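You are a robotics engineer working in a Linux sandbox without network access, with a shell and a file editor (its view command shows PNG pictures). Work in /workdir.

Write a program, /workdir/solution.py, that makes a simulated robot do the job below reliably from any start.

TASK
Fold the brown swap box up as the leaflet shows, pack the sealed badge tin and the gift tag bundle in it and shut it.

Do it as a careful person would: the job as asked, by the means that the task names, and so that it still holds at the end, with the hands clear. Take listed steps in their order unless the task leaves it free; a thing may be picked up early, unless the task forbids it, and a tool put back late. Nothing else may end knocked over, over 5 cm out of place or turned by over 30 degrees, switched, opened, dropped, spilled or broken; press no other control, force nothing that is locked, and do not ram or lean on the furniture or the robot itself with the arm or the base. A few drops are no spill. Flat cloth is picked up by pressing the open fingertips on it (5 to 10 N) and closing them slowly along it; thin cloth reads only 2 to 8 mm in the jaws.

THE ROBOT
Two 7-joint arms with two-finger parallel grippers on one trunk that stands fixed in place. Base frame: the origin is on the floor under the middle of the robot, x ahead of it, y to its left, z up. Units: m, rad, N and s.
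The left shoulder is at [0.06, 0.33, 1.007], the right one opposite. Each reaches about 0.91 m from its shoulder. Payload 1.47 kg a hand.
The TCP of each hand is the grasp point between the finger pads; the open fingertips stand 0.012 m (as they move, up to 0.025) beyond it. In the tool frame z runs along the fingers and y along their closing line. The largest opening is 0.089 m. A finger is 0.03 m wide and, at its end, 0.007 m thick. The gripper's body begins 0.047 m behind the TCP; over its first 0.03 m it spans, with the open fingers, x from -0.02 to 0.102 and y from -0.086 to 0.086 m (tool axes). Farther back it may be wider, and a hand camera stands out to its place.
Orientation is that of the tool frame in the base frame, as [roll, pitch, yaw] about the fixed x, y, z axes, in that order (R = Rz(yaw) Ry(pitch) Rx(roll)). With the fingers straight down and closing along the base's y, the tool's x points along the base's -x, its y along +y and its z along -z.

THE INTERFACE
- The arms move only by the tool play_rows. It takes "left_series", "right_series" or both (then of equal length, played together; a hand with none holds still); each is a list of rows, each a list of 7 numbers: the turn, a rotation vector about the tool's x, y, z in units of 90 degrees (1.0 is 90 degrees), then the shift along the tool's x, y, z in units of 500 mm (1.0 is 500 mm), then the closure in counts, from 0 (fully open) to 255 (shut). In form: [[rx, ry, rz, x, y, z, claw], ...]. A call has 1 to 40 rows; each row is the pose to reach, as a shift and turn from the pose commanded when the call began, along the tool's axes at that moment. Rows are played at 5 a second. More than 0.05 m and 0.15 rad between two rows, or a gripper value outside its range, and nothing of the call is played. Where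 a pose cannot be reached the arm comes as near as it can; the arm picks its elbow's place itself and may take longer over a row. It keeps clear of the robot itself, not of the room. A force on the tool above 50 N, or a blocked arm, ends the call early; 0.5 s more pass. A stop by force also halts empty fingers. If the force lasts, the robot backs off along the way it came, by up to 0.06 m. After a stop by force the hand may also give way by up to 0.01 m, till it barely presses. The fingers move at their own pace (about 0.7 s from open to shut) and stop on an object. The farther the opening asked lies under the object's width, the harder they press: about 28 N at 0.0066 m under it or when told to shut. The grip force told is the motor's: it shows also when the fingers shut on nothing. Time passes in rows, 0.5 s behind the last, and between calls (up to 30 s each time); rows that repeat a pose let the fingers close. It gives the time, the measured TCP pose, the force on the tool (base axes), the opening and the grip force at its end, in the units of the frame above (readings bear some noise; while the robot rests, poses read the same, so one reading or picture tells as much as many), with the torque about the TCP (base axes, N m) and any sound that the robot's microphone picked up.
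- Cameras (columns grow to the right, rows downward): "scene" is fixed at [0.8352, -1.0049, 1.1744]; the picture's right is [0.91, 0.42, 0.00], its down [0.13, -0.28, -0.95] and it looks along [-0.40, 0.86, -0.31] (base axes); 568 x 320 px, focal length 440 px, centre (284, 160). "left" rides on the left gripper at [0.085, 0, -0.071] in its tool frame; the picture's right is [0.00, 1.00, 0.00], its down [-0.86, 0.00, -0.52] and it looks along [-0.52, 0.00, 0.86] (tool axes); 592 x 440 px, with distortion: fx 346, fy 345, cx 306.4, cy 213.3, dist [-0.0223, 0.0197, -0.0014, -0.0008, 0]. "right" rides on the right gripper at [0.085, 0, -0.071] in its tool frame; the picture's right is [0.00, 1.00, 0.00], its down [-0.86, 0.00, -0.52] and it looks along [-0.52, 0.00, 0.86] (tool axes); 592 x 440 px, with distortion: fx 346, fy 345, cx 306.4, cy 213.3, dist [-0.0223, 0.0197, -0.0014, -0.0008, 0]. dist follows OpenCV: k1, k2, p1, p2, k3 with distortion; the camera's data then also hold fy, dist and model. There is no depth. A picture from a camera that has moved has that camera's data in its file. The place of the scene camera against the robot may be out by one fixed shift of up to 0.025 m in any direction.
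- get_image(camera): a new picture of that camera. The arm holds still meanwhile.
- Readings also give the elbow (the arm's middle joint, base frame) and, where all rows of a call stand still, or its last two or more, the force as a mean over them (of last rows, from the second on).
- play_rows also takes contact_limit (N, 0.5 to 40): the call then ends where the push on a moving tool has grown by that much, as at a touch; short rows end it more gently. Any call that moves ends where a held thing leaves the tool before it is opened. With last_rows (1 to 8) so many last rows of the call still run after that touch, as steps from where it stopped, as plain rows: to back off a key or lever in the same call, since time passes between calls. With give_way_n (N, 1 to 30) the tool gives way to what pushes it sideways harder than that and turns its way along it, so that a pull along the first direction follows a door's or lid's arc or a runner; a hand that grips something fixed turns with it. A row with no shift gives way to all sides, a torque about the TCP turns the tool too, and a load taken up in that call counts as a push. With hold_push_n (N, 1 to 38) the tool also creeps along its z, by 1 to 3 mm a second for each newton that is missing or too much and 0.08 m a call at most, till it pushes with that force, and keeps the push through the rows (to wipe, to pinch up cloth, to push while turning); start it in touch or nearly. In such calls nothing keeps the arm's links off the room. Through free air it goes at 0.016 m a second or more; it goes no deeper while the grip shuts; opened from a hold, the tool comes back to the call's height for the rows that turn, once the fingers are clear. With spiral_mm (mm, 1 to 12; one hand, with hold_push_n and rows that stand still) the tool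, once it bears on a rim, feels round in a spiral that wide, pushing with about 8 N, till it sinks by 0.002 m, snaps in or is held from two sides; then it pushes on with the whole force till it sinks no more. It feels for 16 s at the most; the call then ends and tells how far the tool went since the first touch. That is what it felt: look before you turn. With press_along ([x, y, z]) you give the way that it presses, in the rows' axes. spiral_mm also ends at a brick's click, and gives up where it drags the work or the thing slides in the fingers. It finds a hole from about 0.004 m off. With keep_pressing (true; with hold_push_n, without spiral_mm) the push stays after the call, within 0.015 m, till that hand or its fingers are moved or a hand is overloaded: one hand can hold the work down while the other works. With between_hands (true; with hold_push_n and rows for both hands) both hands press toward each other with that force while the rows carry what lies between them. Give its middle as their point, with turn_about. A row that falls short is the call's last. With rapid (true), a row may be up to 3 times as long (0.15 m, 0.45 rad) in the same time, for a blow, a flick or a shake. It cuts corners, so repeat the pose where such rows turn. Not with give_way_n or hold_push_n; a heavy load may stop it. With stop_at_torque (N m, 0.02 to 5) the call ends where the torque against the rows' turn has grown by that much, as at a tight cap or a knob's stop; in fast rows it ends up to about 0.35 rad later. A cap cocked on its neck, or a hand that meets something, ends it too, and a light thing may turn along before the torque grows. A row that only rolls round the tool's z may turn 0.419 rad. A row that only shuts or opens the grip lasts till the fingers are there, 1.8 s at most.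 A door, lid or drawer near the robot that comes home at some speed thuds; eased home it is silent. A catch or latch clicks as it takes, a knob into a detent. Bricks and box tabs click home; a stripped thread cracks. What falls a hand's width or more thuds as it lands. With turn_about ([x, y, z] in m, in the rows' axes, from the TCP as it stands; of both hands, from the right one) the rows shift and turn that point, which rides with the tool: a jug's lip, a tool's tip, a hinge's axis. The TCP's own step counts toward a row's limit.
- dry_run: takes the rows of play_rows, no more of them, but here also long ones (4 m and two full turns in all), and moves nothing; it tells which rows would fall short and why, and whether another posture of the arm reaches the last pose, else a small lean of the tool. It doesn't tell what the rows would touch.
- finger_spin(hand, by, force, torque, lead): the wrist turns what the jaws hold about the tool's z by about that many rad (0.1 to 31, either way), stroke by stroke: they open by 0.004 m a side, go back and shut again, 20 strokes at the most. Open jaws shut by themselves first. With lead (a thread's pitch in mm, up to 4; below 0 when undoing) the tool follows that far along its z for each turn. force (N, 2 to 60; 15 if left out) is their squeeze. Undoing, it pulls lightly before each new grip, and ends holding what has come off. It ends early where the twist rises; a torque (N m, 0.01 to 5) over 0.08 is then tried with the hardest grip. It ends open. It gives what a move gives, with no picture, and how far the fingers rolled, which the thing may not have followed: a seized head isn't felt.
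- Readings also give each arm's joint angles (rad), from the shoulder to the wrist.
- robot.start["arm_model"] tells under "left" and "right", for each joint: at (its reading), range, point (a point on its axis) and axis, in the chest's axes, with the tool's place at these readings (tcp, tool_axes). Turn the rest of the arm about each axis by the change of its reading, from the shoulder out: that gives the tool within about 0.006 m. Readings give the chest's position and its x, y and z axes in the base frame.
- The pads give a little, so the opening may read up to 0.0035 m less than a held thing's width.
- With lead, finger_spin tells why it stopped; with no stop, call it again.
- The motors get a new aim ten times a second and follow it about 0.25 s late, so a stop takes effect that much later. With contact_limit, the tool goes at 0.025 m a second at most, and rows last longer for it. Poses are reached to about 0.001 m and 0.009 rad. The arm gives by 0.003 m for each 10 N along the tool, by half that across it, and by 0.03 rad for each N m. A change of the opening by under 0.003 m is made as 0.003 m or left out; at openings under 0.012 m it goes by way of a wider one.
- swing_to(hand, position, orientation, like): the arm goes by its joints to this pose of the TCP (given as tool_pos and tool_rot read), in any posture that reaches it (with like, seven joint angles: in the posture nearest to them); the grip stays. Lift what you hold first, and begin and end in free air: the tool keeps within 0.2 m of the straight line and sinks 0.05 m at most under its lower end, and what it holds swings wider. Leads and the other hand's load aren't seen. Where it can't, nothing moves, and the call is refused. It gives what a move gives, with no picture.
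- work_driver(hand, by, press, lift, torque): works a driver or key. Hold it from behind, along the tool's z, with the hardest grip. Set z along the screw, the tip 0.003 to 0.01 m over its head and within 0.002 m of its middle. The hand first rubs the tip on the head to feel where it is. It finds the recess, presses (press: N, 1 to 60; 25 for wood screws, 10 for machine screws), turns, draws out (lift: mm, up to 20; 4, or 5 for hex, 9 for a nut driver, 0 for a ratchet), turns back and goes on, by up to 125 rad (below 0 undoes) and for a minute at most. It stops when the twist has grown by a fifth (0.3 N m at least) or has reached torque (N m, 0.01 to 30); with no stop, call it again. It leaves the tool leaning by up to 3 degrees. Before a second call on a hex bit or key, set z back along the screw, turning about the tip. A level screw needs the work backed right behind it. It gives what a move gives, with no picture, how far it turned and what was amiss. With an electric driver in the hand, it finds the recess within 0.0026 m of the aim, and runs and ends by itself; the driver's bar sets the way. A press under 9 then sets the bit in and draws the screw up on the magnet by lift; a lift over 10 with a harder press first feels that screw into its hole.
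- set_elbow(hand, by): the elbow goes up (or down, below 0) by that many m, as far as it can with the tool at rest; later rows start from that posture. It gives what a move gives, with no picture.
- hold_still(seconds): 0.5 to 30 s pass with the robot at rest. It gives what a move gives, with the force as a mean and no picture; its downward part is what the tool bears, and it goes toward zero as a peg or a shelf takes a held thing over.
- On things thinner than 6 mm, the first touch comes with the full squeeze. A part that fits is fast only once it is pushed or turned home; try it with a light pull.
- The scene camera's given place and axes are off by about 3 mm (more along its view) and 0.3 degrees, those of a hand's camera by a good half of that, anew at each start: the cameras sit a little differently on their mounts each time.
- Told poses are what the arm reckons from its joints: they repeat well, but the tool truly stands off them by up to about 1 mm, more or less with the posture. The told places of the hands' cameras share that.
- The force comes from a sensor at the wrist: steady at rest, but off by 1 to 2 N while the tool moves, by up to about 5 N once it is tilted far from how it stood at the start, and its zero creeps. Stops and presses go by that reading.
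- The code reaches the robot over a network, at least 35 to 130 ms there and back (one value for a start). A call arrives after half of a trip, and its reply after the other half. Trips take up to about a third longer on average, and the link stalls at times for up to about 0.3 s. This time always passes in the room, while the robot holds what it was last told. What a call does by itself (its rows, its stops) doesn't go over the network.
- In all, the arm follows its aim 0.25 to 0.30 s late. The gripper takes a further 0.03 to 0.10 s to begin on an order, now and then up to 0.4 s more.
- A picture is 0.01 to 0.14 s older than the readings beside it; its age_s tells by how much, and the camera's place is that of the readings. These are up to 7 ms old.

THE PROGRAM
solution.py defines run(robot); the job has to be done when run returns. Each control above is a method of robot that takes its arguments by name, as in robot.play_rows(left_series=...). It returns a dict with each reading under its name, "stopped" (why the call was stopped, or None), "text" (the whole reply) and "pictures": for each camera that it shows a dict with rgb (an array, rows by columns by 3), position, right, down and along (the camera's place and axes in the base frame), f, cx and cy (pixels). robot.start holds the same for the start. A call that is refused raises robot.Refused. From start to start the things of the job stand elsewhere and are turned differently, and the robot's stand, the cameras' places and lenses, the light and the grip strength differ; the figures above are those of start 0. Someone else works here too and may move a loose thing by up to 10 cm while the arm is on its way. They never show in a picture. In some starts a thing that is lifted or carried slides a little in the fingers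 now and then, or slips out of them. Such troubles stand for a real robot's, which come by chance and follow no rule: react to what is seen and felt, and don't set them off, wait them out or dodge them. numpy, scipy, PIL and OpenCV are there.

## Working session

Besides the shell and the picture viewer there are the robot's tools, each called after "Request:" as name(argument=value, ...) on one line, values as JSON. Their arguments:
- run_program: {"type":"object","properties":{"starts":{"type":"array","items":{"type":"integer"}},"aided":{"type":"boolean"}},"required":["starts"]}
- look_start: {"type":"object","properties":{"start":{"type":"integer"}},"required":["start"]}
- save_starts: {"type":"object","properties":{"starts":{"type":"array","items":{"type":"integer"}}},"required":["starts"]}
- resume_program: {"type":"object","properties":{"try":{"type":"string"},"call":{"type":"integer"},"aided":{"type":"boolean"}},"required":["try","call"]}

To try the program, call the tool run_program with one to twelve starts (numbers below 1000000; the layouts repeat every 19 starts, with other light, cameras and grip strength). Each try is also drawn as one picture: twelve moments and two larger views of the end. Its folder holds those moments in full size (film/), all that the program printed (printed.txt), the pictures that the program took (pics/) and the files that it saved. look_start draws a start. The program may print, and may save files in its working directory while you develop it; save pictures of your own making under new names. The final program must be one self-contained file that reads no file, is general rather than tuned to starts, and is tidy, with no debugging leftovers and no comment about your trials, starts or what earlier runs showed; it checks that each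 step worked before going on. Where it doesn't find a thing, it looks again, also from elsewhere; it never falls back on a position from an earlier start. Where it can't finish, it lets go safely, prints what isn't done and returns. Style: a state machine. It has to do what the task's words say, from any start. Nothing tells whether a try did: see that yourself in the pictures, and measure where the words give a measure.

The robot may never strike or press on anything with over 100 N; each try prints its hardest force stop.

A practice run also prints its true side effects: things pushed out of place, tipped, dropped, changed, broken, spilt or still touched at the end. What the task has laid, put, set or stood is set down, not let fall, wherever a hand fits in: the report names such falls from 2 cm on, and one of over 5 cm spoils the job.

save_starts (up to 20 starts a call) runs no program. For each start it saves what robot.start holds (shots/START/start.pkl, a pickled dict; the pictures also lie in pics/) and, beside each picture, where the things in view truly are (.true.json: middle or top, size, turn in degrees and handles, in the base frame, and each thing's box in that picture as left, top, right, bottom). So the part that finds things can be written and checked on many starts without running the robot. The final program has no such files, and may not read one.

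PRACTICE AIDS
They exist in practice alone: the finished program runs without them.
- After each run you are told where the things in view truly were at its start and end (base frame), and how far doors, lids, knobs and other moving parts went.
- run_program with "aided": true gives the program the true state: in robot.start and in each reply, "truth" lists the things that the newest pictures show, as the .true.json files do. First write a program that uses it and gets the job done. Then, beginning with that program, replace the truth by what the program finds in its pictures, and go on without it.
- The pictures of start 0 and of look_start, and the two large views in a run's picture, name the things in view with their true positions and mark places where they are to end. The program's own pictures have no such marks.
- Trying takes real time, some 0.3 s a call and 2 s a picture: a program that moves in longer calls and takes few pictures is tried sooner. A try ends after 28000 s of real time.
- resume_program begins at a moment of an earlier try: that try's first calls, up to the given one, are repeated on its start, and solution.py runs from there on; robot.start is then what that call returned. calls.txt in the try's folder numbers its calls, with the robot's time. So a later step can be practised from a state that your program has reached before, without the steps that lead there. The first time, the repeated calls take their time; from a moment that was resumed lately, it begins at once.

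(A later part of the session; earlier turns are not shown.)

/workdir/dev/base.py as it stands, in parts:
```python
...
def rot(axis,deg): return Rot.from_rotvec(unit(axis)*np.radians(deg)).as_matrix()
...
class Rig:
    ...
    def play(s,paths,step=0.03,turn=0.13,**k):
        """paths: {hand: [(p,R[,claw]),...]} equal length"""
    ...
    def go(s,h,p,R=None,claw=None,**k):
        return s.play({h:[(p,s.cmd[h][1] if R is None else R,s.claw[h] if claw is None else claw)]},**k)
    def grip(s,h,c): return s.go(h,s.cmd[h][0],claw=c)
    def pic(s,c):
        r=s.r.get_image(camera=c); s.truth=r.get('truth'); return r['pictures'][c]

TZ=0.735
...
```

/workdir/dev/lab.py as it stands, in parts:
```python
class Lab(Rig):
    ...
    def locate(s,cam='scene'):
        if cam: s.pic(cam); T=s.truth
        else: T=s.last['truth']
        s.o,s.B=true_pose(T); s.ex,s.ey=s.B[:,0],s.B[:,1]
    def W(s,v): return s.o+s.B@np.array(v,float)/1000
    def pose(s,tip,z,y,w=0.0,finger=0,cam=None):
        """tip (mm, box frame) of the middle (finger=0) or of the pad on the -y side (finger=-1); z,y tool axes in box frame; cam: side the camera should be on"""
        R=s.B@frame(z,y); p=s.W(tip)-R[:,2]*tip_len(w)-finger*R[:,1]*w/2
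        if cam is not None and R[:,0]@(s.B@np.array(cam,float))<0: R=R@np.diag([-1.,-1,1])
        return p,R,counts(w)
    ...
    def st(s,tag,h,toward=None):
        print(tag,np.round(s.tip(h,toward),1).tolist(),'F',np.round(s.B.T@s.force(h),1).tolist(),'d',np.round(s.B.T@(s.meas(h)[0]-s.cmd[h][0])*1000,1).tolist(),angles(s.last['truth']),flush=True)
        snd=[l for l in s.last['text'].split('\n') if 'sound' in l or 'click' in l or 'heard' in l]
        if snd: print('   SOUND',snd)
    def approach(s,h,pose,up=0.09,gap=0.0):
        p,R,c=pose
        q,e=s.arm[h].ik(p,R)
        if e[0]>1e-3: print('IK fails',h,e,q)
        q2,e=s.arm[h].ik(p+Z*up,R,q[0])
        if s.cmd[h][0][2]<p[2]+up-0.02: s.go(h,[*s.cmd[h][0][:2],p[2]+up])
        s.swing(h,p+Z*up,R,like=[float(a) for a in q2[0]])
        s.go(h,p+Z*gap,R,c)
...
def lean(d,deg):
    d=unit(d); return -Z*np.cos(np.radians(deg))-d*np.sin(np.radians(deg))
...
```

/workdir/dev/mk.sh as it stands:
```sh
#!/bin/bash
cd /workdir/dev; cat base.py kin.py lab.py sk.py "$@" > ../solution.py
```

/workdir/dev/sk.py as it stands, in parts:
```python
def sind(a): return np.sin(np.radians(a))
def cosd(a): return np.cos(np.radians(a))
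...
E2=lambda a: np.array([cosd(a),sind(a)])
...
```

Request:
resume_program(try="042_start10", call=169, aided=true)

```text
start 10: the program ran to its end; ended at 300 s after 18 calls; force stops 0; side effects: none; picture: runs/043_start10/film.png
truly, at the start (base frame, m): brown swap box middle [0.553, 0.015, 0.736], turned -22.0 degrees; sealed badge tin middle [0.817, 0.031, 0.743], turned -119.0 degrees; brown swap box inside top [0.554, 0.016, 0.738], turned -22.0 degrees; gift tag bundle middle [0.451, 0.208, 0.743], turned -78.0 degrees; brown swap box left lid wing middle [0.544, 0.228, 0.736], turned to 0.0 degrees (shut 90.0, open 0.0); brown swap box left back ear middle [0.499, 0.142, 0.736], turned to 0.0 degrees (shut 90.0, open 0.0); brown swap box inner wall middle [0.498, -0.122, 0.736], turned to 0.0 degrees (shut 90.0, open 0.0); brown swap box wall top middle [0.507, -0.099, 0.736], turned to 0.0 degrees (shut 90.0, open 0.0); brown swap box front wall middle [0.517, -0.076, 0.736], turned to -0.0 degrees (shut 90.0, open 0.0); brown swap box lid middle [0.625, 0.192, 0.736], turned to 0.0 degrees (shut 90.0, open 0.0); brown swap box lid flap middle [0.658, 0.274, 0.736], turned to 0.0 degrees (shut 90.0, open 0.0); brown swap box left front ear middle [0.425, -0.042, 0.736], turned to -0.0 degrees (shut 90.0, open 0.0); brown swap box back wall middle [0.59, 0.106, 0.736], turned to -0.0 degrees (shut 90.0, open 0.0); brown swap box right front ear middle [0.607, -0.115, 0.736], turned to -0.0 degrees (shut 90.0, open 0.0); brown swap box left side middle [0.462, 0.051, 0.736], turned to 0.0 degrees (shut 90.0, open 0.0); tape measure case middle [0.319, 0.007, 0.771], turned -30.0 degrees
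truly, at the end (base frame, m): brown swap box middle [0.561, 0.02, 0.737], turned -23.0 degrees; sealed badge tin middle [0.817, 0.031, 0.743], turned -119.0 degrees; brown swap box inside top [0.561, 0.022, 0.738], turned -23.0 degrees; gift tag bundle middle [0.451, 0.208, 0.743], turned -78.0 degrees; brown swap box wall top middle [0.532, -0.048, 0.78], turned to 86.1 degrees (shut 90.0, open 0.0); brown swap box inner wall middle [0.533, -0.044, 0.759], turned to 92.9 degrees (shut 90.0, open 0.0); brown swap box front wall middle [0.53, -0.051, 0.758], turned to 89.3 degrees (shut 90.0, open 0.0); brown swap box left side middle [0.49, 0.05, 0.758], turned to 89.0 degrees (shut 90.0, open 0.0); brown swap box right side middle [0.631, -0.01, 0.758], turned to 89.0 degrees (shut 90.0, open 0.0); brown swap box right back ear middle [0.64, 0.07, 0.758], turned to 80.5 degrees (shut 90.0, open 0.0); brown swap box left back ear middle [0.543, 0.112, 0.758], turned to 79.6 degrees (shut 90.0, open 0.0); brown swap box back wall middle [0.599, 0.11, 0.737], turned to -0.0 degrees (shut 90.0, open 0.0); tape measure case middle [0.319, 0.007, 0.771], turned -30.0 degrees; brown swap box lid middle [0.636, 0.196, 0.736], turned to 0.0 degrees (shut 90.0, open 0.0); brown swap box left lid wing middle [0.556, 0.233, 0.737], turned to 0.0 degrees (shut 90.0, open 0.0); brown swap box right lid wing middle [0.718, 0.164, 0.737], turned to 0.0 degrees (shut 90.0, open 0.0)
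truly, parts that move: brown swap box left lid wing turns from 90 (shut) to 0 (open) degrees: 0 at the start, 0 to 0 on the way, 0 at the end; brown swap box left back ear turns from 90 (shut) to 0 (open) degrees: 0 at the start, 0 to 85.6 on the way, 79.6 at the end; brown swap box inner wall turns from 90 (shut) to 0 (open) degrees: 0 at the start, 0 to 113.7 on the way, 92.9 at the end; brown swap box wall top turns from 90 (shut) to 0 (open) degrees: 0 at the start, 0 to 86.1 on the way, 86.1 at the end; brown swap box front wall turns from 90 (shut) to 0 (open) degrees: -0 at the start, -0 to 90.8 on the way, 89.3 at the end; brown swap box lid turns from 90 (shut) to 0 (open) degrees: 0 at the start, -0.1 to 0.1 on the way, 0 at the end; brown swap box lid flap turns from 90 (shut) to 0 (open) degrees: 0 at the start, 0 to 0 on the way, 0 at the end; brown swap box left front ear turns from 90 (shut) to 0 (open) degrees: -0 at the start, -0 to -0 on the way, -0 at the end
48 [-0.2, -72.6, 48.0] F [0.3, 0.5, 1.4] d [-0.1, 0.5, -0.0] LS=88 RS=88 RFE=90 LBE=80 RBE=80 FW=90 WT=76 IW=102 |560,20,-23
45 [0.0, -72.0, 47.8] F [-0.5, -0.8, 5.3] d [0.1, 1.1, 2.8] LS=88 RS=88 RFE=90 LBE=80 RBE=80 FW=90 WT=76 IW=102 |560,20,-23
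42 [-0.1, -71.3, 47.4] F [-1.3, -1.4, 9.6] d [-0.1, 1.7, 5.4] LS=88 RS=88 RFE=91 LBE=80 RBE=80 FW=91 WT=77 IW=102 |560,20,-23
39 [-0.1, -71.1, 47.0] F [-2.8, -3.2, 13.0] d [-0.1, 1.9, 8.0] LS=89 RS=89 RFE=91 LBE=80 RBE=80 FW=91 WT=79 IW=100 |560,20,-23
   SOUND ['heard: click, click']
36 [0.0, -71.0, 46.9] F [-4.5, -6.0, 18.9] d [0.0, 2.0, 10.9] LS=89 RS=89 RFE=91 LBE=80 RBE=80 FW=91 WT=79 IW=100 |560,20,-23
33 [0.4, -70.4, 46.5] F [-5.5, -7.1, 22.3] d [0.4, 2.5, 13.5] LS=89 RS=89 RFE=91 LBE=80 RBE=80 FW=91 WT=83 IW=96 |561,20,-23
dict_keys(['stopped', 'text', 'clock', 'left_tool_pos', 'left_tool_rot', 'left_wrist_force', 'left_ft_torque', 'left_width', 'left_gripper_force', 'left_joint angles', 'left_elbow', 'right_tool_pos', 'right_tool_rot', 'right_wrist_force', 'right_ft_torque', 'right_width', 'right_gripper_force', 'right_joint angles', 'right_elbow', "right joints allow a turn about the tool's z of", 'chest position', 'chest axes', 'truth', 'pictures'])
['clock: 292.6', "right joints allow a turn about the tool's z of: [4.363, -2.967]"]
30 [0.5, -70.2, 46.2] F [-6.5, -7.4, 25.9] d [0.5, 2.7, 16.2] LS=89 RS=89 RFE=91 LBE=80 RBE=80 FW=91 WT=86 IW=94 |561,20,-23
36 [0.5, -70.3, 46.3] F [-3.1, -2.7, 15.6] d [0.5, 2.6, 10.3] LS=89 RS=89 RFE=91 LBE=80 RBE=80 FW=91 WT=86 IW=93 |561,20,-23
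42 [0.5, -71.3, 46.6] F [-0.5, -0.4, 8.1] d [0.5, 1.7, 4.6] LS=89 RS=89 RFE=90 LBE=80 RBE=80 FW=90 WT=86 IW=93 |561,20,-23
50 [-0.1, -73.5, 50.2] F [0.5, 0.2, 0.0] d [-0.0, -0.5, 0.2] LS=89 RS=89 RFE=90 LBE=80 RBE=80 FW=89 WT=86 IW=93 |561,20,-23
60 [0.3, -73.0, 59.7] F [-0.0, 0.3, -0.5] d [0.3, -0.0, -0.3] LS=89 RS=89 RFE=90 LBE=80 RBE=80 FW=89 WT=86 IW=93 |561,20,-23
```

```bash
cd /workdir/dev
cat >> sk.py <<'E'
def lidframe(b,l=0):
    a=b+l
    return np.array([0,76.5+43.1*cosd(b),1.5+43.1*sind(b)]),np.array([0,cosd(a),sind(a)]),np.array([0,-sind(a),cosd(a)])
def hold_front(g,h,x=0):
    P=lambda z,w: g.pose((x,-73,z),-Z,Y,w=w,cam=X)
    g.approach(h,P(60,0.04),up=0.04); g.go(h,*P(16,0.04)); g.go(h,*P(14,0.009)); g.grip(h,255); g.st('front',h); print(g.last[h+'_width'])
def raise_lid(g,f,k):
    p,R=g.cmd[f]; piv=g.W((0,-78,0))
    def T(a): M=rot(g.ex,a); return piv+M@(p-piv),M@R,255
    P=lambda x,b,back: g.pose(np.array([x,76.5,1.5])+lidframe(b)[1]*145-lidframe(b)[2]*back,lean(-X,45),Y,cam=Z)
    g.play({f:[T(4),T(8),T(12)]}); g.st('tilt',f)
    g.approach(k,P(-135,12,12),up=0.05); g.go(k,*P(-92,12,16)); g.st('under',k)
    g.play({f:[T(8),T(4),T(0),T(0)],k:[P(-92,b,16) for b in (17,21,25,28)]}); g.st('flat',k)
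    g.play({k:[P(-92,b,np.interp(b,[30,90],[16,8])) for b in (40,55,70,85,95,100)]}); g.st('up',k); g.pic('scene')
    g.play({k:[P(-92,b,16) for b in (85,70,55,40,30)]}); g.go(k,*P(-140,30,16)); g.st('off',k)
def slide_box(g,f,xy,yaw):
    p,R=g.cmd[f]; B=rot(Z,yaw); o=np.array([*xy,TZ]); M=B@g.B.T
    g.go(f,o+M@(p-g.o),M@R,step=0.015); g.o,g.B=o,B; g.ex,g.ey=B[:,0],B[:,1]; g.st('slid',f)
def wing_twist(g,k,sx,top=105,b=68):
    def P(b,th,u,w,tool=None):
        o,U,N=lidframe(b); D=sx*X*cosd(th)+N*sind(th); _,Ut,Nt=lidframe(b if tool is None else tool); M=-sx*X*sind(th)+Nt*cosd(th)
        p,R,c=g.pose(o+sx*72*X+U*u+D*29,-Ut,M,w=w,cam=sx*D)
        return p,R,(255 if w<=0.003 else c)
    g.approach(k,P(44,0,160,0.08,60),up=0.03); g.go(k,*P(44,0,108,0.08,60)); g.st('on',k)
    g.play({k:[P(55,0,106,0.04,63),P(b,0,106,0.012),P(b,0,106,0.003)]}); g.grip(k,255); g.st('grip',k); print(g.last[k+'_width'])
    for t in (50,top):
        g.play({k:[P(b,a,106,0.003) for a in np.linspace(t-45,t,6)]}); g.st(f'twist {t}',k)
    g.play({k:[P(b,a,106,0.003) for a in (90,75,60)]+[P(55,54,106,0.003),P(45,54,106,0.003)]}); g.go(k,*P(45,54,106,0.03)); g.go(k,*P(45,54,165,0.03)); g.st('off',k)
def wing_squeeze(g,k,sx,b=68):
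    def P(b,rear,front,u=112,tool=None):
        o,U,N=lidframe(b); v=np.array(front,float)-rear; w=np.linalg.norm(v); v/=w; side=np.array([v[1],-v[0]]); c=(np.array(rear)+front)/2+15*side
        _,Ut,Nt=lidframe(b if tool is None else tool)
        p,R,cl=g.pose(o+sx*X*c[0]+N*c[1]+U*u,-Ut,sx*X*v[0]+Nt*v[1],w=w/1000,cam=X+N*0.01)
        return p,R,cl
    F=lambda th,r=25: np.array([72,0])+r*E2(th)+1.5*E2(th-90)
    g.play({k:[P(44,(50,-22),(112,22),165,60),P(44,(50,-22),(112,22),112,60)]}); g.st('on',k)
    g.play({k:[P(55,(52,-1.5),(108,14),112,63),P(b,(52,-1.5),F(35,27))]}); g.st('ready',k)
    for th in (65,90,115,140,165):
        f=F(th); g.go(k,*P(b,(min(52,f[0]),-1.5),f),step=0.005); g.st(f'sq {th}',k)
    p,R,c=P(b,(48,-1.5),(48,1.5)); g.go(k,p,R,255); g.grip(k,255); g.st('shut',k); print(g.last[k+'_width'])
    g.play({k:[P(b,(52,-1.5),(52,25)),P(b,(52,-1.5),(52,50)),P(55,(52,-8),(52,55)),P(44,(52,-15),(52,55),112,55),P(44,(52,-15),(52,55),190,55)]}); g.st('off',k)
E
cat > e31.py <<'E'
def run(robot):
    g=Lab(robot); g.locate('scene')
    hold_front(g,'right'); raise_lid(g,'right','left')
    slide_box(g,'right',(0.52,0.0),-8); g.pic('scene')
    wing_twist(g,'left',-1); g.pic('left')
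    wing_squeeze(g,'left',-1); g.pic('scene')
E
./mk.sh e31.py; tail -1 ../runs/043_start10/calls.txt
```

```text
187 299.7 s get_image
```

Request:
resume_program(try="043_start10", call=187, aided=true)

```text
start 10: the program ran to its end; ended at 363 s after 40 calls; force stops 0; side effects: swap box front is still touched; swap box inner is still touched; picture: runs/044_start10/film.png
truly, at the start (base frame, m): brown swap box middle [0.553, 0.015, 0.736], turned -22.0 degrees; sealed badge tin middle [0.817, 0.031, 0.743], turned -119.0 degrees; brown swap box inside top [0.554, 0.016, 0.738], turned -22.0 degrees; gift tag bundle middle [0.451, 0.208, 0.743], turned -78.0 degrees; brown swap box left lid wing middle [0.544, 0.228, 0.736], turned to 0.0 degrees (shut 90.0, open 0.0); brown swap box left back ear middle [0.499, 0.142, 0.736], turned to 0.0 degrees (shut 90.0, open 0.0); brown swap box inner wall middle [0.498, -0.122, 0.736], turned to 0.0 degrees (shut 90.0, open 0.0); brown swap box wall top middle [0.507, -0.099, 0.736], turned to 0.0 degrees (shut 90.0, open 0.0); brown swap box front wall middle [0.517, -0.076, 0.736], turned to -0.0 degrees (shut 90.0, open 0.0); brown swap box lid middle [0.625, 0.192, 0.736], turned to 0.0 degrees (shut 90.0, open 0.0); brown swap box lid flap middle [0.658, 0.274, 0.736], turned to 0.0 degrees (shut 90.0, open 0.0); brown swap box left front ear middle [0.425, -0.042, 0.736], turned to -0.0 degrees (shut 90.0, open 0.0); brown swap box back wall middle [0.59, 0.106, 0.736], turned to -0.0 degrees (shut 90.0, open 0.0); brown swap box right front ear middle [0.607, -0.115, 0.736], turned to -0.0 degrees (shut 90.0, open 0.0); brown swap box left side middle [0.462, 0.051, 0.736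], turned to 0.0 degrees (shut 90.0, open 0.0); tape measure case middle [0.319, 0.007, 0.771], turned -30.0 degrees
truly, at the end (base frame, m): brown swap box middle [0.519, 0.001, 0.737], turned -8.0 degrees; sealed badge tin middle [0.817, 0.031, 0.743], turned -119.0 degrees; brown swap box inside top [0.519, 0.002, 0.738], turned -8.0 degrees; gift tag bundle middle [0.451, 0.208, 0.743], turned -78.0 degrees; brown swap box wall top middle [0.509, -0.072, 0.78], turned to 82.6 degrees (shut 90.0, open 0.0); brown swap box inner wall middle [0.51, -0.069, 0.759], turned to 98.0 degrees (shut 90.0, open 0.0); brown swap box front wall middle [0.509, -0.075, 0.758], turned to 89.6 degrees (shut 90.0, open 0.0); brown swap box right front ear middle [0.559, -0.079, 0.759], turned to 89.5 degrees (shut 90.0, open 0.0); brown swap box left front ear middle [0.46, -0.065, 0.759], turned to 89.5 degrees (shut 90.0, open 0.0); brown swap box right side middle [0.595, -0.01, 0.758], turned to 88.8 degrees (shut 90.0, open 0.0); brown swap box left side middle [0.443, 0.011, 0.758], turned to 88.8 degrees (shut 90.0, open 0.0); brown swap box lid flap middle [0.551, 0.234, 0.842], turned to 52.1 degrees (shut 90.0, open 0.0); brown swap box left lid wing middle [0.461, 0.182, 0.794], turned to 49.9 degrees (shut 90.0, open 0.0); brown swap box right back ear middle [0.582, 0.07, 0.758], turned to 80.8 degrees (shut 90.0, open 0.0); brown swap box left back ear middle [0.477, 0.085, 0.758], turned to 80.0 degrees (shut 90.0, open 0.0); brown swap box lid middle [0.543, 0.176, 0.783], turned to 31.3 degrees (shut 90.0, open 0.0)
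truly, parts that move: brown swap box left lid wing turns from 90 (shut) to 0 (open) degrees: 0 at the start, 0 to 50 on the way, 49.9 at the end; brown swap box left back ear turns from 90 (shut) to 0 (open) degrees: 0 at the start, 0 to 80.1 on the way, 80 at the end; brown swap box inner wall turns from 90 (shut) to 0 (open) degrees: 0 at the start, 0 to 102.6 on the way, 98 at the end; brown swap box wall top turns from 90 (shut) to 0 (open) degrees: 0 at the start, 0 to 85.2 on the way, 82.6 at the end; brown swap box front wall turns from 90 (shut) to 0 (open) degrees: -0 at the start, -0 to 90.7 on the way, 89.6 at the end; brown swap box lid turns from 90 (shut) to 0 (open) degrees: 0 at the start, -0.5 to 66 on the way, 31.3 at the end; brown swap box lid flap turns from 90 (shut) to 0 (open) degrees: 0 at the start, -8 to 103.4 on the way, 52.1 at the end; brown swap box left front ear turns from 90 (shut) to 0 (open) degrees: -0 at the start, -0 to 91 on the way, 89.5 at the end
 LFE=90 LBE=80 RBE=81 FW=90 WT=83 IW=98 BW=4 LID=34 LW=1 |560,21,-23
off [-140.0, 210.0, 60.2] F [0.1, -0.2, 0.3] d [-0.0, -0.0, 0.0] LS=89 RS=89 LFE=90 LBE=80 RBE=81 FW=90 WT=83 IW=98 BW=4 LID=25 LW=1 |561,21,-23
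slid [0.0, -72.7, 14.2] F [0.4, 0.7, 0.4] d [0.0, 0.3, 0.2] LS=89 RS=89 LFE=90 LBE=80 RBE=81 FW=90 WT=83 IW=98 LID=28 LW=1 |520,0,-8
on [-101.2, 186.2, 105.8] F [-0.0, 0.1, 0.3] d [-0.3, 1.0, -0.5] LS=89 RS=89 LFE=90 LBE=80 RBE=81 FW=90 WT=83 IW=98 BW=7 LID=36 FL=1 |519,1,-8
grip [-101.5, 132.7, 139.9] F [-0.3, 0.7, 0.2] d [-0.6, 0.2, 0.3] LS=89 RS=89 LFE=90 LBE=80 RBE=81 FW=90 WT=83 IW=98 BW=16 LID=66 FL=1 |519,0,-8
0.004
twist 50 [-91.6, 112.7, 148.3] F [-1.6, 1.3, -0.4] d [-1.0, 0.9, 0.4] LS=89 RS=89 LFE=90 LBE=80 RBE=81 FW=90 WT=83 IW=98 BW=17 LID=65 FL=1 |519,0,-8 tilt 1 z 0.738
twist 105 [-64.8, 107.1, 149.7] F [-2.6, 1.2, -0.4] d [-0.4, 0.7, -0.5] LS=89 RS=89 LFE=90 LBE=80 RBE=81 FW=90 WT=83 IW=98 BW=17 LID=64 FL=-8 |520,0,-8 tilt 1 z 0.738
off [-89.1, 207.0, 165.2] F [0.1, -0.2, 0.0] d [-0.0, -0.1, -0.0] LS=89 RS=89 LFE=90 LBE=80 RBE=81 FW=90 WT=83 IW=98 BW=6 LID=36 FL=-2 |519,1,-8
on [-88.3, 199.1, 102.6] F [1.0, 2.2, 2.4] d [1.2, 2.1, 1.7] LS=89 RS=89 LFE=90 RFE=90 LBE=80 RBE=81 FW=90 WT=83 IW=98 LID=31 LW=50 FL=103 |516,0,-6
ready [-78.8, 142.1, 142.1] F [-0.0, 0.2, 0.1] d [-0.2, 0.3, -0.3] LS=89 RS=89 LFE=90 RFE=90 LBE=80 RBE=81 FW=90 WT=83 IW=98 LID=36 LW=50 FL=55 |519,1,-8
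sq 65 [-76.8, 136.5, 144.4] F [-0.1, 0.1, 0.4] d [0.1, 0.2, -0.3] LS=89 RS=89 LFE=90 RFE=90 LBE=80 RBE=81 FW=90 WT=83 IW=98 LID=36 LW=50 FL=55 |519,1,-8
sq 90 [-74.6, 132.6, 146.1] F [-0.1, -0.0, 0.2] d [-0.1, 0.1, -0.0] LS=89 RS=89 LFE=90 RFE=90 LBE=80 RBE=81 FW=90 WT=83 IW=98 LID=36 LW=50 FL=55 |519,1,-8
sq 115 [-71.5, 130.7, 146.7] F [-0.3, -0.2, -0.1] d [-0.4, 0.5, -0.4] LS=89 RS=89 LFE=90 RFE=90 LBE=80 RBE=81 FW=90 WT=83 IW=98 LID=36 LW=50 FL=55 |519,1,-8
sq 140 [-67.4, 129.2, 147.8] F [-0.0, 0.2, 0.2] d [0.5, 0.5, 0.2] LS=89 RS=89 LFE=90 RFE=90 LBE=80 RBE=81 FW=90 WT=83 IW=98 LID=36 LW=50 FL=55 |519,1,-8
sq 165 [-63.1, 131.9, 146.3] F [-0.3, 0.1, 0.1] d [0.1, 0.2, -0.2] LS=89 RS=89 LFE=90 RFE=90 LBE=80 RBE=81 FW=90 WT=83 IW=98 LID=36 LW=50 FL=55 |519,1,-8
shut [-63.0, 135.5, 145.8] F [-0.3, -0.0, 0.0] d [-0.0, 0.7, 0.3] LS=89 RS=89 LFE=90 RFE=90 LBE=80 RBE=81 FW=90 WT=83 IW=98 LID=35 LW=50 FL=55 |519,1,-8
0.0
off [-67.3, 231.3, 177.6] F [0.1, 0.0, 0.0] d [-0.4, 1.0, -0.2] LS=89 RS=89 LFE=90 RFE=90 LBE=80 RBE=81 FW=90 WT=83 IW=98 LID=31 LW=50 FL=52 |519,1,-8
```

```bash
cd /workdir/dev; ls; cat base.py
```

```text
base.py
e1.py
e10.py
e11.py
e12.py
e13.py
e14.py
e15.py
e16.py
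e17.py
e18.py
e19.py
e2.py
e20.py
e21.py
e22.py
e23.py
e24.py
e25.py
e26.py
e27.py
e28.py
e29.py
e3.py
e30.py
e31.py
e4.py
e5.py
e6.py
e7.py
e8.py
e9.py
kin.py
lab.py
lay.py
mk.sh
show.py
sk.py
t1.py
t2.py
vis.py
import numpy as np, cv2, json, pickle, time
from scipy.spatial.transform import Rotation as Rot, Slerp
HANDS=('left','right')
Z=np.array([0,0,1.0])
def unit(v):
    v=np.asarray(v,float); return v/np.linalg.norm(v)
def frame(z,y):
    z=unit(z); y=np.asarray(y,float); y=unit(y-z*(y@z)); return np.column_stack([np.cross(y,z),y,z])
def rpy(R): return [float(a) for a in Rot.from_matrix(R).as_euler('xyz')]
def rot(axis,deg): return Rot.from_rotvec(unit(axis)*np.radians(deg)).as_matrix()
def rv(R): return Rot.from_matrix(R).as_rotvec()
CAM_P=np.array([0.085,0,-0.071]); CAM_R=np.array([[0,1,0],[-0.8552,0,-0.5182],[-0.5182,0,0.8552]]).T
def cam_pose(eye,target,down):
    a=unit(np.array(target)-np.array(eye)); d=np.array(down,float); d=unit(d-a*(d@a)); r=np.cross(d,a)
    R=np.column_stack([r,d,a])@CAM_R.T
    return np.array(eye)-R@CAM_P,R
def counts(w): return float(np.clip(255*(1-w/0.0887),0,255))
class Rig:
    def __init__(s,robot):
        s.r=robot; s.last=robot.start; s.cmd={}; s.claw={}
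        for h in HANDS:
            s.sync(h); s.claw[h]=counts(s.last[h+'_width'])
            if s.claw[h]>245: s.claw[h]=255
    def meas(s,h): return np.array(s.last[h+'_tool_pos']),Rot.from_euler('xyz',s.last[h+'_tool_rot']).as_matrix()
    def force(s,h): return np.array(s.last[h+'_wrist_force'])
    def sync(s,h): s.cmd[h]=s.meas(h)
    def swing(s,h,p,R,**k):
        s.last=s.r.swing_to(hand=h,position=[float(a) for a in p],orientation=rpy(R),**k); s.sync(h); return s.last
    def rows(s,h,poses):
        p0,R0=s.cmd[h]
        return [[float(a) for a in rv(R0.T@R)/(np.pi/2)]+[float(a) for a in R0.T@(p-p0)/0.5]+[float(c)] for p,R,c in poses]
    def play(s,paths,step=0.03,turn=0.13,**k):
        """paths: {hand: [(p,R[,claw]),...]} equal length"""
        n=len(next(iter(paths.values())))
        cur={h:(s.cmd[h][0],s.cmd[h][1],s.claw[h]) for h in paths}
        out={h:[] for h in paths}
        for i in range(n):
            nxt={h:(np.array(paths[h][i][0],float),paths[h][i][1],paths[h][i][2] if len(paths[h][i])>2 else cur[h][2]) for h in paths}
            m=max(max(np.linalg.norm(nxt[h][0]-cur[h][0])/step,np.linalg.norm(rv(cur[h][1].T@nxt[h][1]))/turn) for h in paths)
            m=max(1,int(np.ceil(m-1e-6)))
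            for h in paths:
                w=rv(cur[h][1].T@nxt[h][1])
                for j in range(1,m+1):
                    t=j/m
                    out[h].append((cur[h][0]+(nxt[h][0]-cur[h][0])*t,cur[h][1]@Rot.from_rotvec(w*t).as_matrix(),cur[h][2]+(nxt[h][2]-cur[h][2])*t))
            cur=nxt
        N=len(next(iter(out.values())))
        for a in range(0,N,40):
            args={h+'_series':s.rows(h,out[h][a:a+40]) for h in paths}
            s.last=s.r.play_rows(**args,**k)
            for h in paths:
                e=out[h][a:a+40][-1]; s.cmd[h]=(e[0],e[1]); s.claw[h]=e[2]
            short='out of reach' in s.last['text']
            if s.last['stopped'] and 'as much as was asked' in s.last['stopped'] and not short:
                for h in paths: s.sync(h)
                break
            if s.last['stopped'] or short:
                print('  !!',(s.last['stopped'] or '')[:60],*[l for l in s.last['text'].split('\n') if 'out of reach' in l])
                for h in paths: s.sync(h)
                break
        return s.last
    def go(s,h,p,R=None,claw=None,**k):
        return s.play({h:[(p,s.cmd[h][1] if R is None else R,s.claw[h] if claw is None else claw)]},**k)
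    def grip(s,h,c): return s.go(h,s.cmd[h][0],claw=c)
    def pic(s,c):
        r=s.r.get_image(camera=c); s.truth=r.get('truth'); return r['pictures'][c]

TZ=0.735
def tip_len(w):
    """how far the fingertips stand beyond the TCP at opening w"""
    y=0.035465-(0.0887-w)/2
    return 0.012+np.sqrt(0.055**2-y*y)-0.042039
SHORT={'left side':'LS','right side':'RS','left front ear':'LFE','right front ear':'RFE','left back ear':'LBE','right back ear':'RBE','front wall':'FW','wall top':'WT','inner wall':'IW','back wall':'BW','lid':'LID','left lid wing':'LW','right lid wing':'RW','lid flap':'FL'}
def angles(truth):
    T={t['name']:t for t in truth}
    o=' '.join(f"{SHORT[n]}={T['brown swap box '+n]['now']:.0f}" for n in SHORT if 'brown swap box '+n in T and abs(T['brown swap box '+n]['now'])>0.5)
    b=T.get('brown swap box')
    return o+(f" |{b['centre'][0]*1000:.0f},{b['centre'][1]*1000:.0f},{b['yaw']:.0f}"+(f" tilt {b['tilt']} z {b['centre'][2]}" if b['tilt'] else '') if b else '')
def true_pose(truth):
    T={t['name']:t for t in truth}
    b=T['brown swap box']; c=np.array(b['centre']); a=np.radians(b['yaw'])
    loc={'left side':(-76.5,0),'right side':(76.5,0),'front wall':(0,-76.5),'back wall':(0,76.5)}
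    A=[(0,0)];B=[c[:2]]
    for n,l in loc.items():
        if 'brown swap box '+n in T: A.append(l);B.append(T['brown swap box '+n]['pivot'][:2])
    A=np.array(A)/1000;B=np.array(B); ma=A.mean(0);mb=B.mean(0)
    if len(A)>=4:
        a0=A-ma;b0=B-mb; a2=np.arctan2((a0[:,0]*b0[:,1]-a0[:,1]*b0[:,0]).sum(),(a0*b0).sum()); a+=0.5*((a2-a+np.pi)%(2*np.pi)-np.pi)
    R=rot(Z,np.degrees(a)); o=mb-R[:2,:2]@ma
    return np.array([o[0],o[1],TZ]),R
def press(g,h,n,rows=8,d=None,**k):
    p,R=g.cmd[h]; d=-Z if d is None else d
    g.play({h:[(p,R)]*rows},hold_push_n=n,keep_pressing=True,press_along=[float(a) for a in R.T@d],**k); g.sync(h)
    return g.last
```

```bash
cd /workdir/dev; cat kin.py lab.py; cat mk.sh
```

```text
class Arm:
    """Kinematics of one arm, for many poses at once."""
    def __init__(s,start,hand):
        m=start['arm_model'][hand]
        C=np.array(start['chest axes']).T; c=np.array(start['chest position'])
        s.at=np.array(m['at']); s.lo,s.hi=np.array(m['range']).T
        s.point=np.array(m['point'])@C.T+c
        ax=np.array(m['axis'])@C.T; s.axis=ax/np.linalg.norm(ax,axis=1)[:,None]
        s.tcp=C@np.array(m['tcp'])+c
        s.R0=Rot.from_matrix(C@np.array(m['tool_axes']).T).as_matrix()
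        s.shoulder=s.point[0]
        s.K=np.array([np.cross(np.eye(3),a) for a in s.axis]); s.K2=s.K@s.K
        s.sign=np.sign(s.axis[0][2])
    def fk(s,q):
        q=np.atleast_2d(q); n=len(q); R=np.tile(np.eye(3),(n,1,1)); t=np.zeros((n,3))
        P=np.empty((n,7,3)); A=np.empty((n,7,3)); d=q-s.at; sn=np.sin(d); cs=1-np.cos(d)
        for j in range(7):
            P[:,j]=R@s.point[j]+t; A[:,j]=R@s.axis[j]
            R=R@(np.eye(3)+sn[:,j,None,None]*s.K[j]+cs[:,j,None,None]*s.K2[j])
            t=P[:,j]-R@s.point[j]
        return R@s.tcp+t,R@s.R0,P,A
    def seed(s,p,R):
        """An elbow-up posture pointing at each pose, with the wrist rolled to suit."""
        d=p-0.2*R[:,:,2]-s.shoulder; r=np.hypot(d[:,0],d[:,1]); az=np.arctan2(d[:,1],d[:,0])
        q=np.zeros((len(p),7)); q[:,0]=s.sign*az
        q[:,1]=np.interp(r,[0.25,0.45,0.6,0.72],[-0.5,0.2,0.7,1.25]); q[:,3]=np.interp(r,[0.25,0.45,0.6,0.72],[2.7,2.0,1.3,0.5])
        q[:,5]=np.pi-q[:,3]-q[:,1]
        _,Rs,_,A=s.fk(q)
        M=Rs.transpose(0,2,1)@R
        roll=np.arctan2(M[:,1,0]-M[:,0,1],M[:,0,0]+M[:,1,1])
        q[:,6]=np.clip(roll*np.sign((A[:,6]*Rs[:,:,2]).sum(1)),s.lo[6],s.hi[6])
        return q
    def ik(s,p,R,q=None,iters=30):
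        p=np.atleast_2d(p); R=np.reshape(R,(-1,3,3)); q=s.seed(p,R) if q is None else np.array(np.broadcast_to(q,(len(p),7)))
        for it in range(iters+1):
            pc,Rc,P,A=s.fk(q)
            e=np.hstack([p-pc,0.25*Rot.from_matrix(R@Rc.transpose(0,2,1)).as_rotvec()])
            err=np.linalg.norm(e,axis=1)
            if it==iters or err.max()<1e-4: break
            J=np.concatenate([np.cross(A,pc[:,None]-P),0.25*A],2).transpose(0,2,1)
            dq=(J.transpose(0,2,1)@np.linalg.solve(J@J.transpose(0,2,1)+4e-4*np.eye(6),e[:,:,None]))[:,:,0]
            dq*=np.minimum(1,0.4/np.maximum(np.abs(dq).max(1),1e-9))[:,None]
            q=np.clip(q+dq,s.lo+0.03,s.hi-0.03)
        return q,err
class Lab(Rig):
    def __init__(s,robot):
        super().__init__(robot)
        st=robot.start if 'arm_model' in robot.start else pickle.load(open('/workdir/shots/10/start.pkl','rb'))
        s.arm={h:Arm(st,h) for h in HANDS}
    def locate(s,cam='scene'):
        if cam: s.pic(cam); T=s.truth
        else: T=s.last['truth']
        s.o,s.B=true_pose(T); s.ex,s.ey=s.B[:,0],s.B[:,1]
    def W(s,v): return s.o+s.B@np.array(v,float)/1000
    def pose(s,tip,z,y,w=0.0,finger=0,cam=None):
        """tip (mm, box frame) of the middle (finger=0) or of the pad on the -y side (finger=-1); z,y tool axes in box frame; cam: side the camera should be on"""
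        R=s.B@frame(z,y); p=s.W(tip)-R[:,2]*tip_len(w)-finger*R[:,1]*w/2
        if cam is not None and R[:,0]@(s.B@np.array(cam,float))<0: R=R@np.diag([-1.,-1,1])
        return p,R,counts(w)
    def tip(s,h,toward=None):
        p,R=s.meas(h); w=s.last[h+'_width']; p=p+R[:,2]*tip_len(w)
        if toward is not None: p=p+np.sign(R[:,1]@(s.B@np.array(toward,float)))*R[:,1]*w/2
        return s.B.T@(p-s.o)*1000
    def st(s,tag,h,toward=None):
        print(tag,np.round(s.tip(h,toward),1).tolist(),'F',np.round(s.B.T@s.force(h),1).tolist(),'d',np.round(s.B.T@(s.meas(h)[0]-s.cmd[h][0])*1000,1).tolist(),angles(s.last['truth']),flush=True)
        snd=[l for l in s.last['text'].split('\n') if 'sound' in l or 'click' in l or 'heard' in l]
        if snd: print('   SOUND',snd)
    def approach(s,h,pose,up=0.09,gap=0.0):
        p,R,c=pose
        q,e=s.arm[h].ik(p,R)
        if e[0]>1e-3: print('IK fails',h,e,q)
        q2,e=s.arm[h].ik(p+Z*up,R,q[0])
        if s.cmd[h][0][2]<p[2]+up-0.02: s.go(h,[*s.cmd[h][0][:2],p[2]+up])
        s.swing(h,p+Z*up,R,like=[float(a) for a in q2[0]])
        s.go(h,p+Z*gap,R,c)
    def hold(s,h,pose,n):
        p,R,c=pose; s.approach(h,pose,gap=0.007)
        s.go(h,p-Z*0.005,step=0.002,contact_limit=3); press(s,h,n,rows=10)
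    def push(s,h,path,n,d,**k):
        R=s.cmd[h][1]; s.play({h:path},hold_push_n=n,press_along=[float(a) for a in R.T@d],**k); s.sync(h)
    def park(s,h):
        sg=1 if h=='left' else -1
        p=s.cmd[h][0]; s.go(h,[p[0],p[1],max(p[2],0.88)])
        R=frame(-Z,[sg,0,0]); R=R if R[1,0]*sg<0 else R@np.diag([-1.,-1,1])
        p=np.array([0.4,sg*0.36,0.98]); q,e=s.arm[h].ik(p,R); s.swing(h,p,R,like=[float(a) for a in q[0]])
def lean(d,deg):
    d=unit(d); return -Z*np.cos(np.radians(deg))-d*np.sin(np.radians(deg))
X=np.array([1.,0,0]); Y=np.array([0,1.,0])
#!/bin/bash
cd /workdir/dev; cat base.py kin.py lab.py sk.py "$@" > ../solution.py
```

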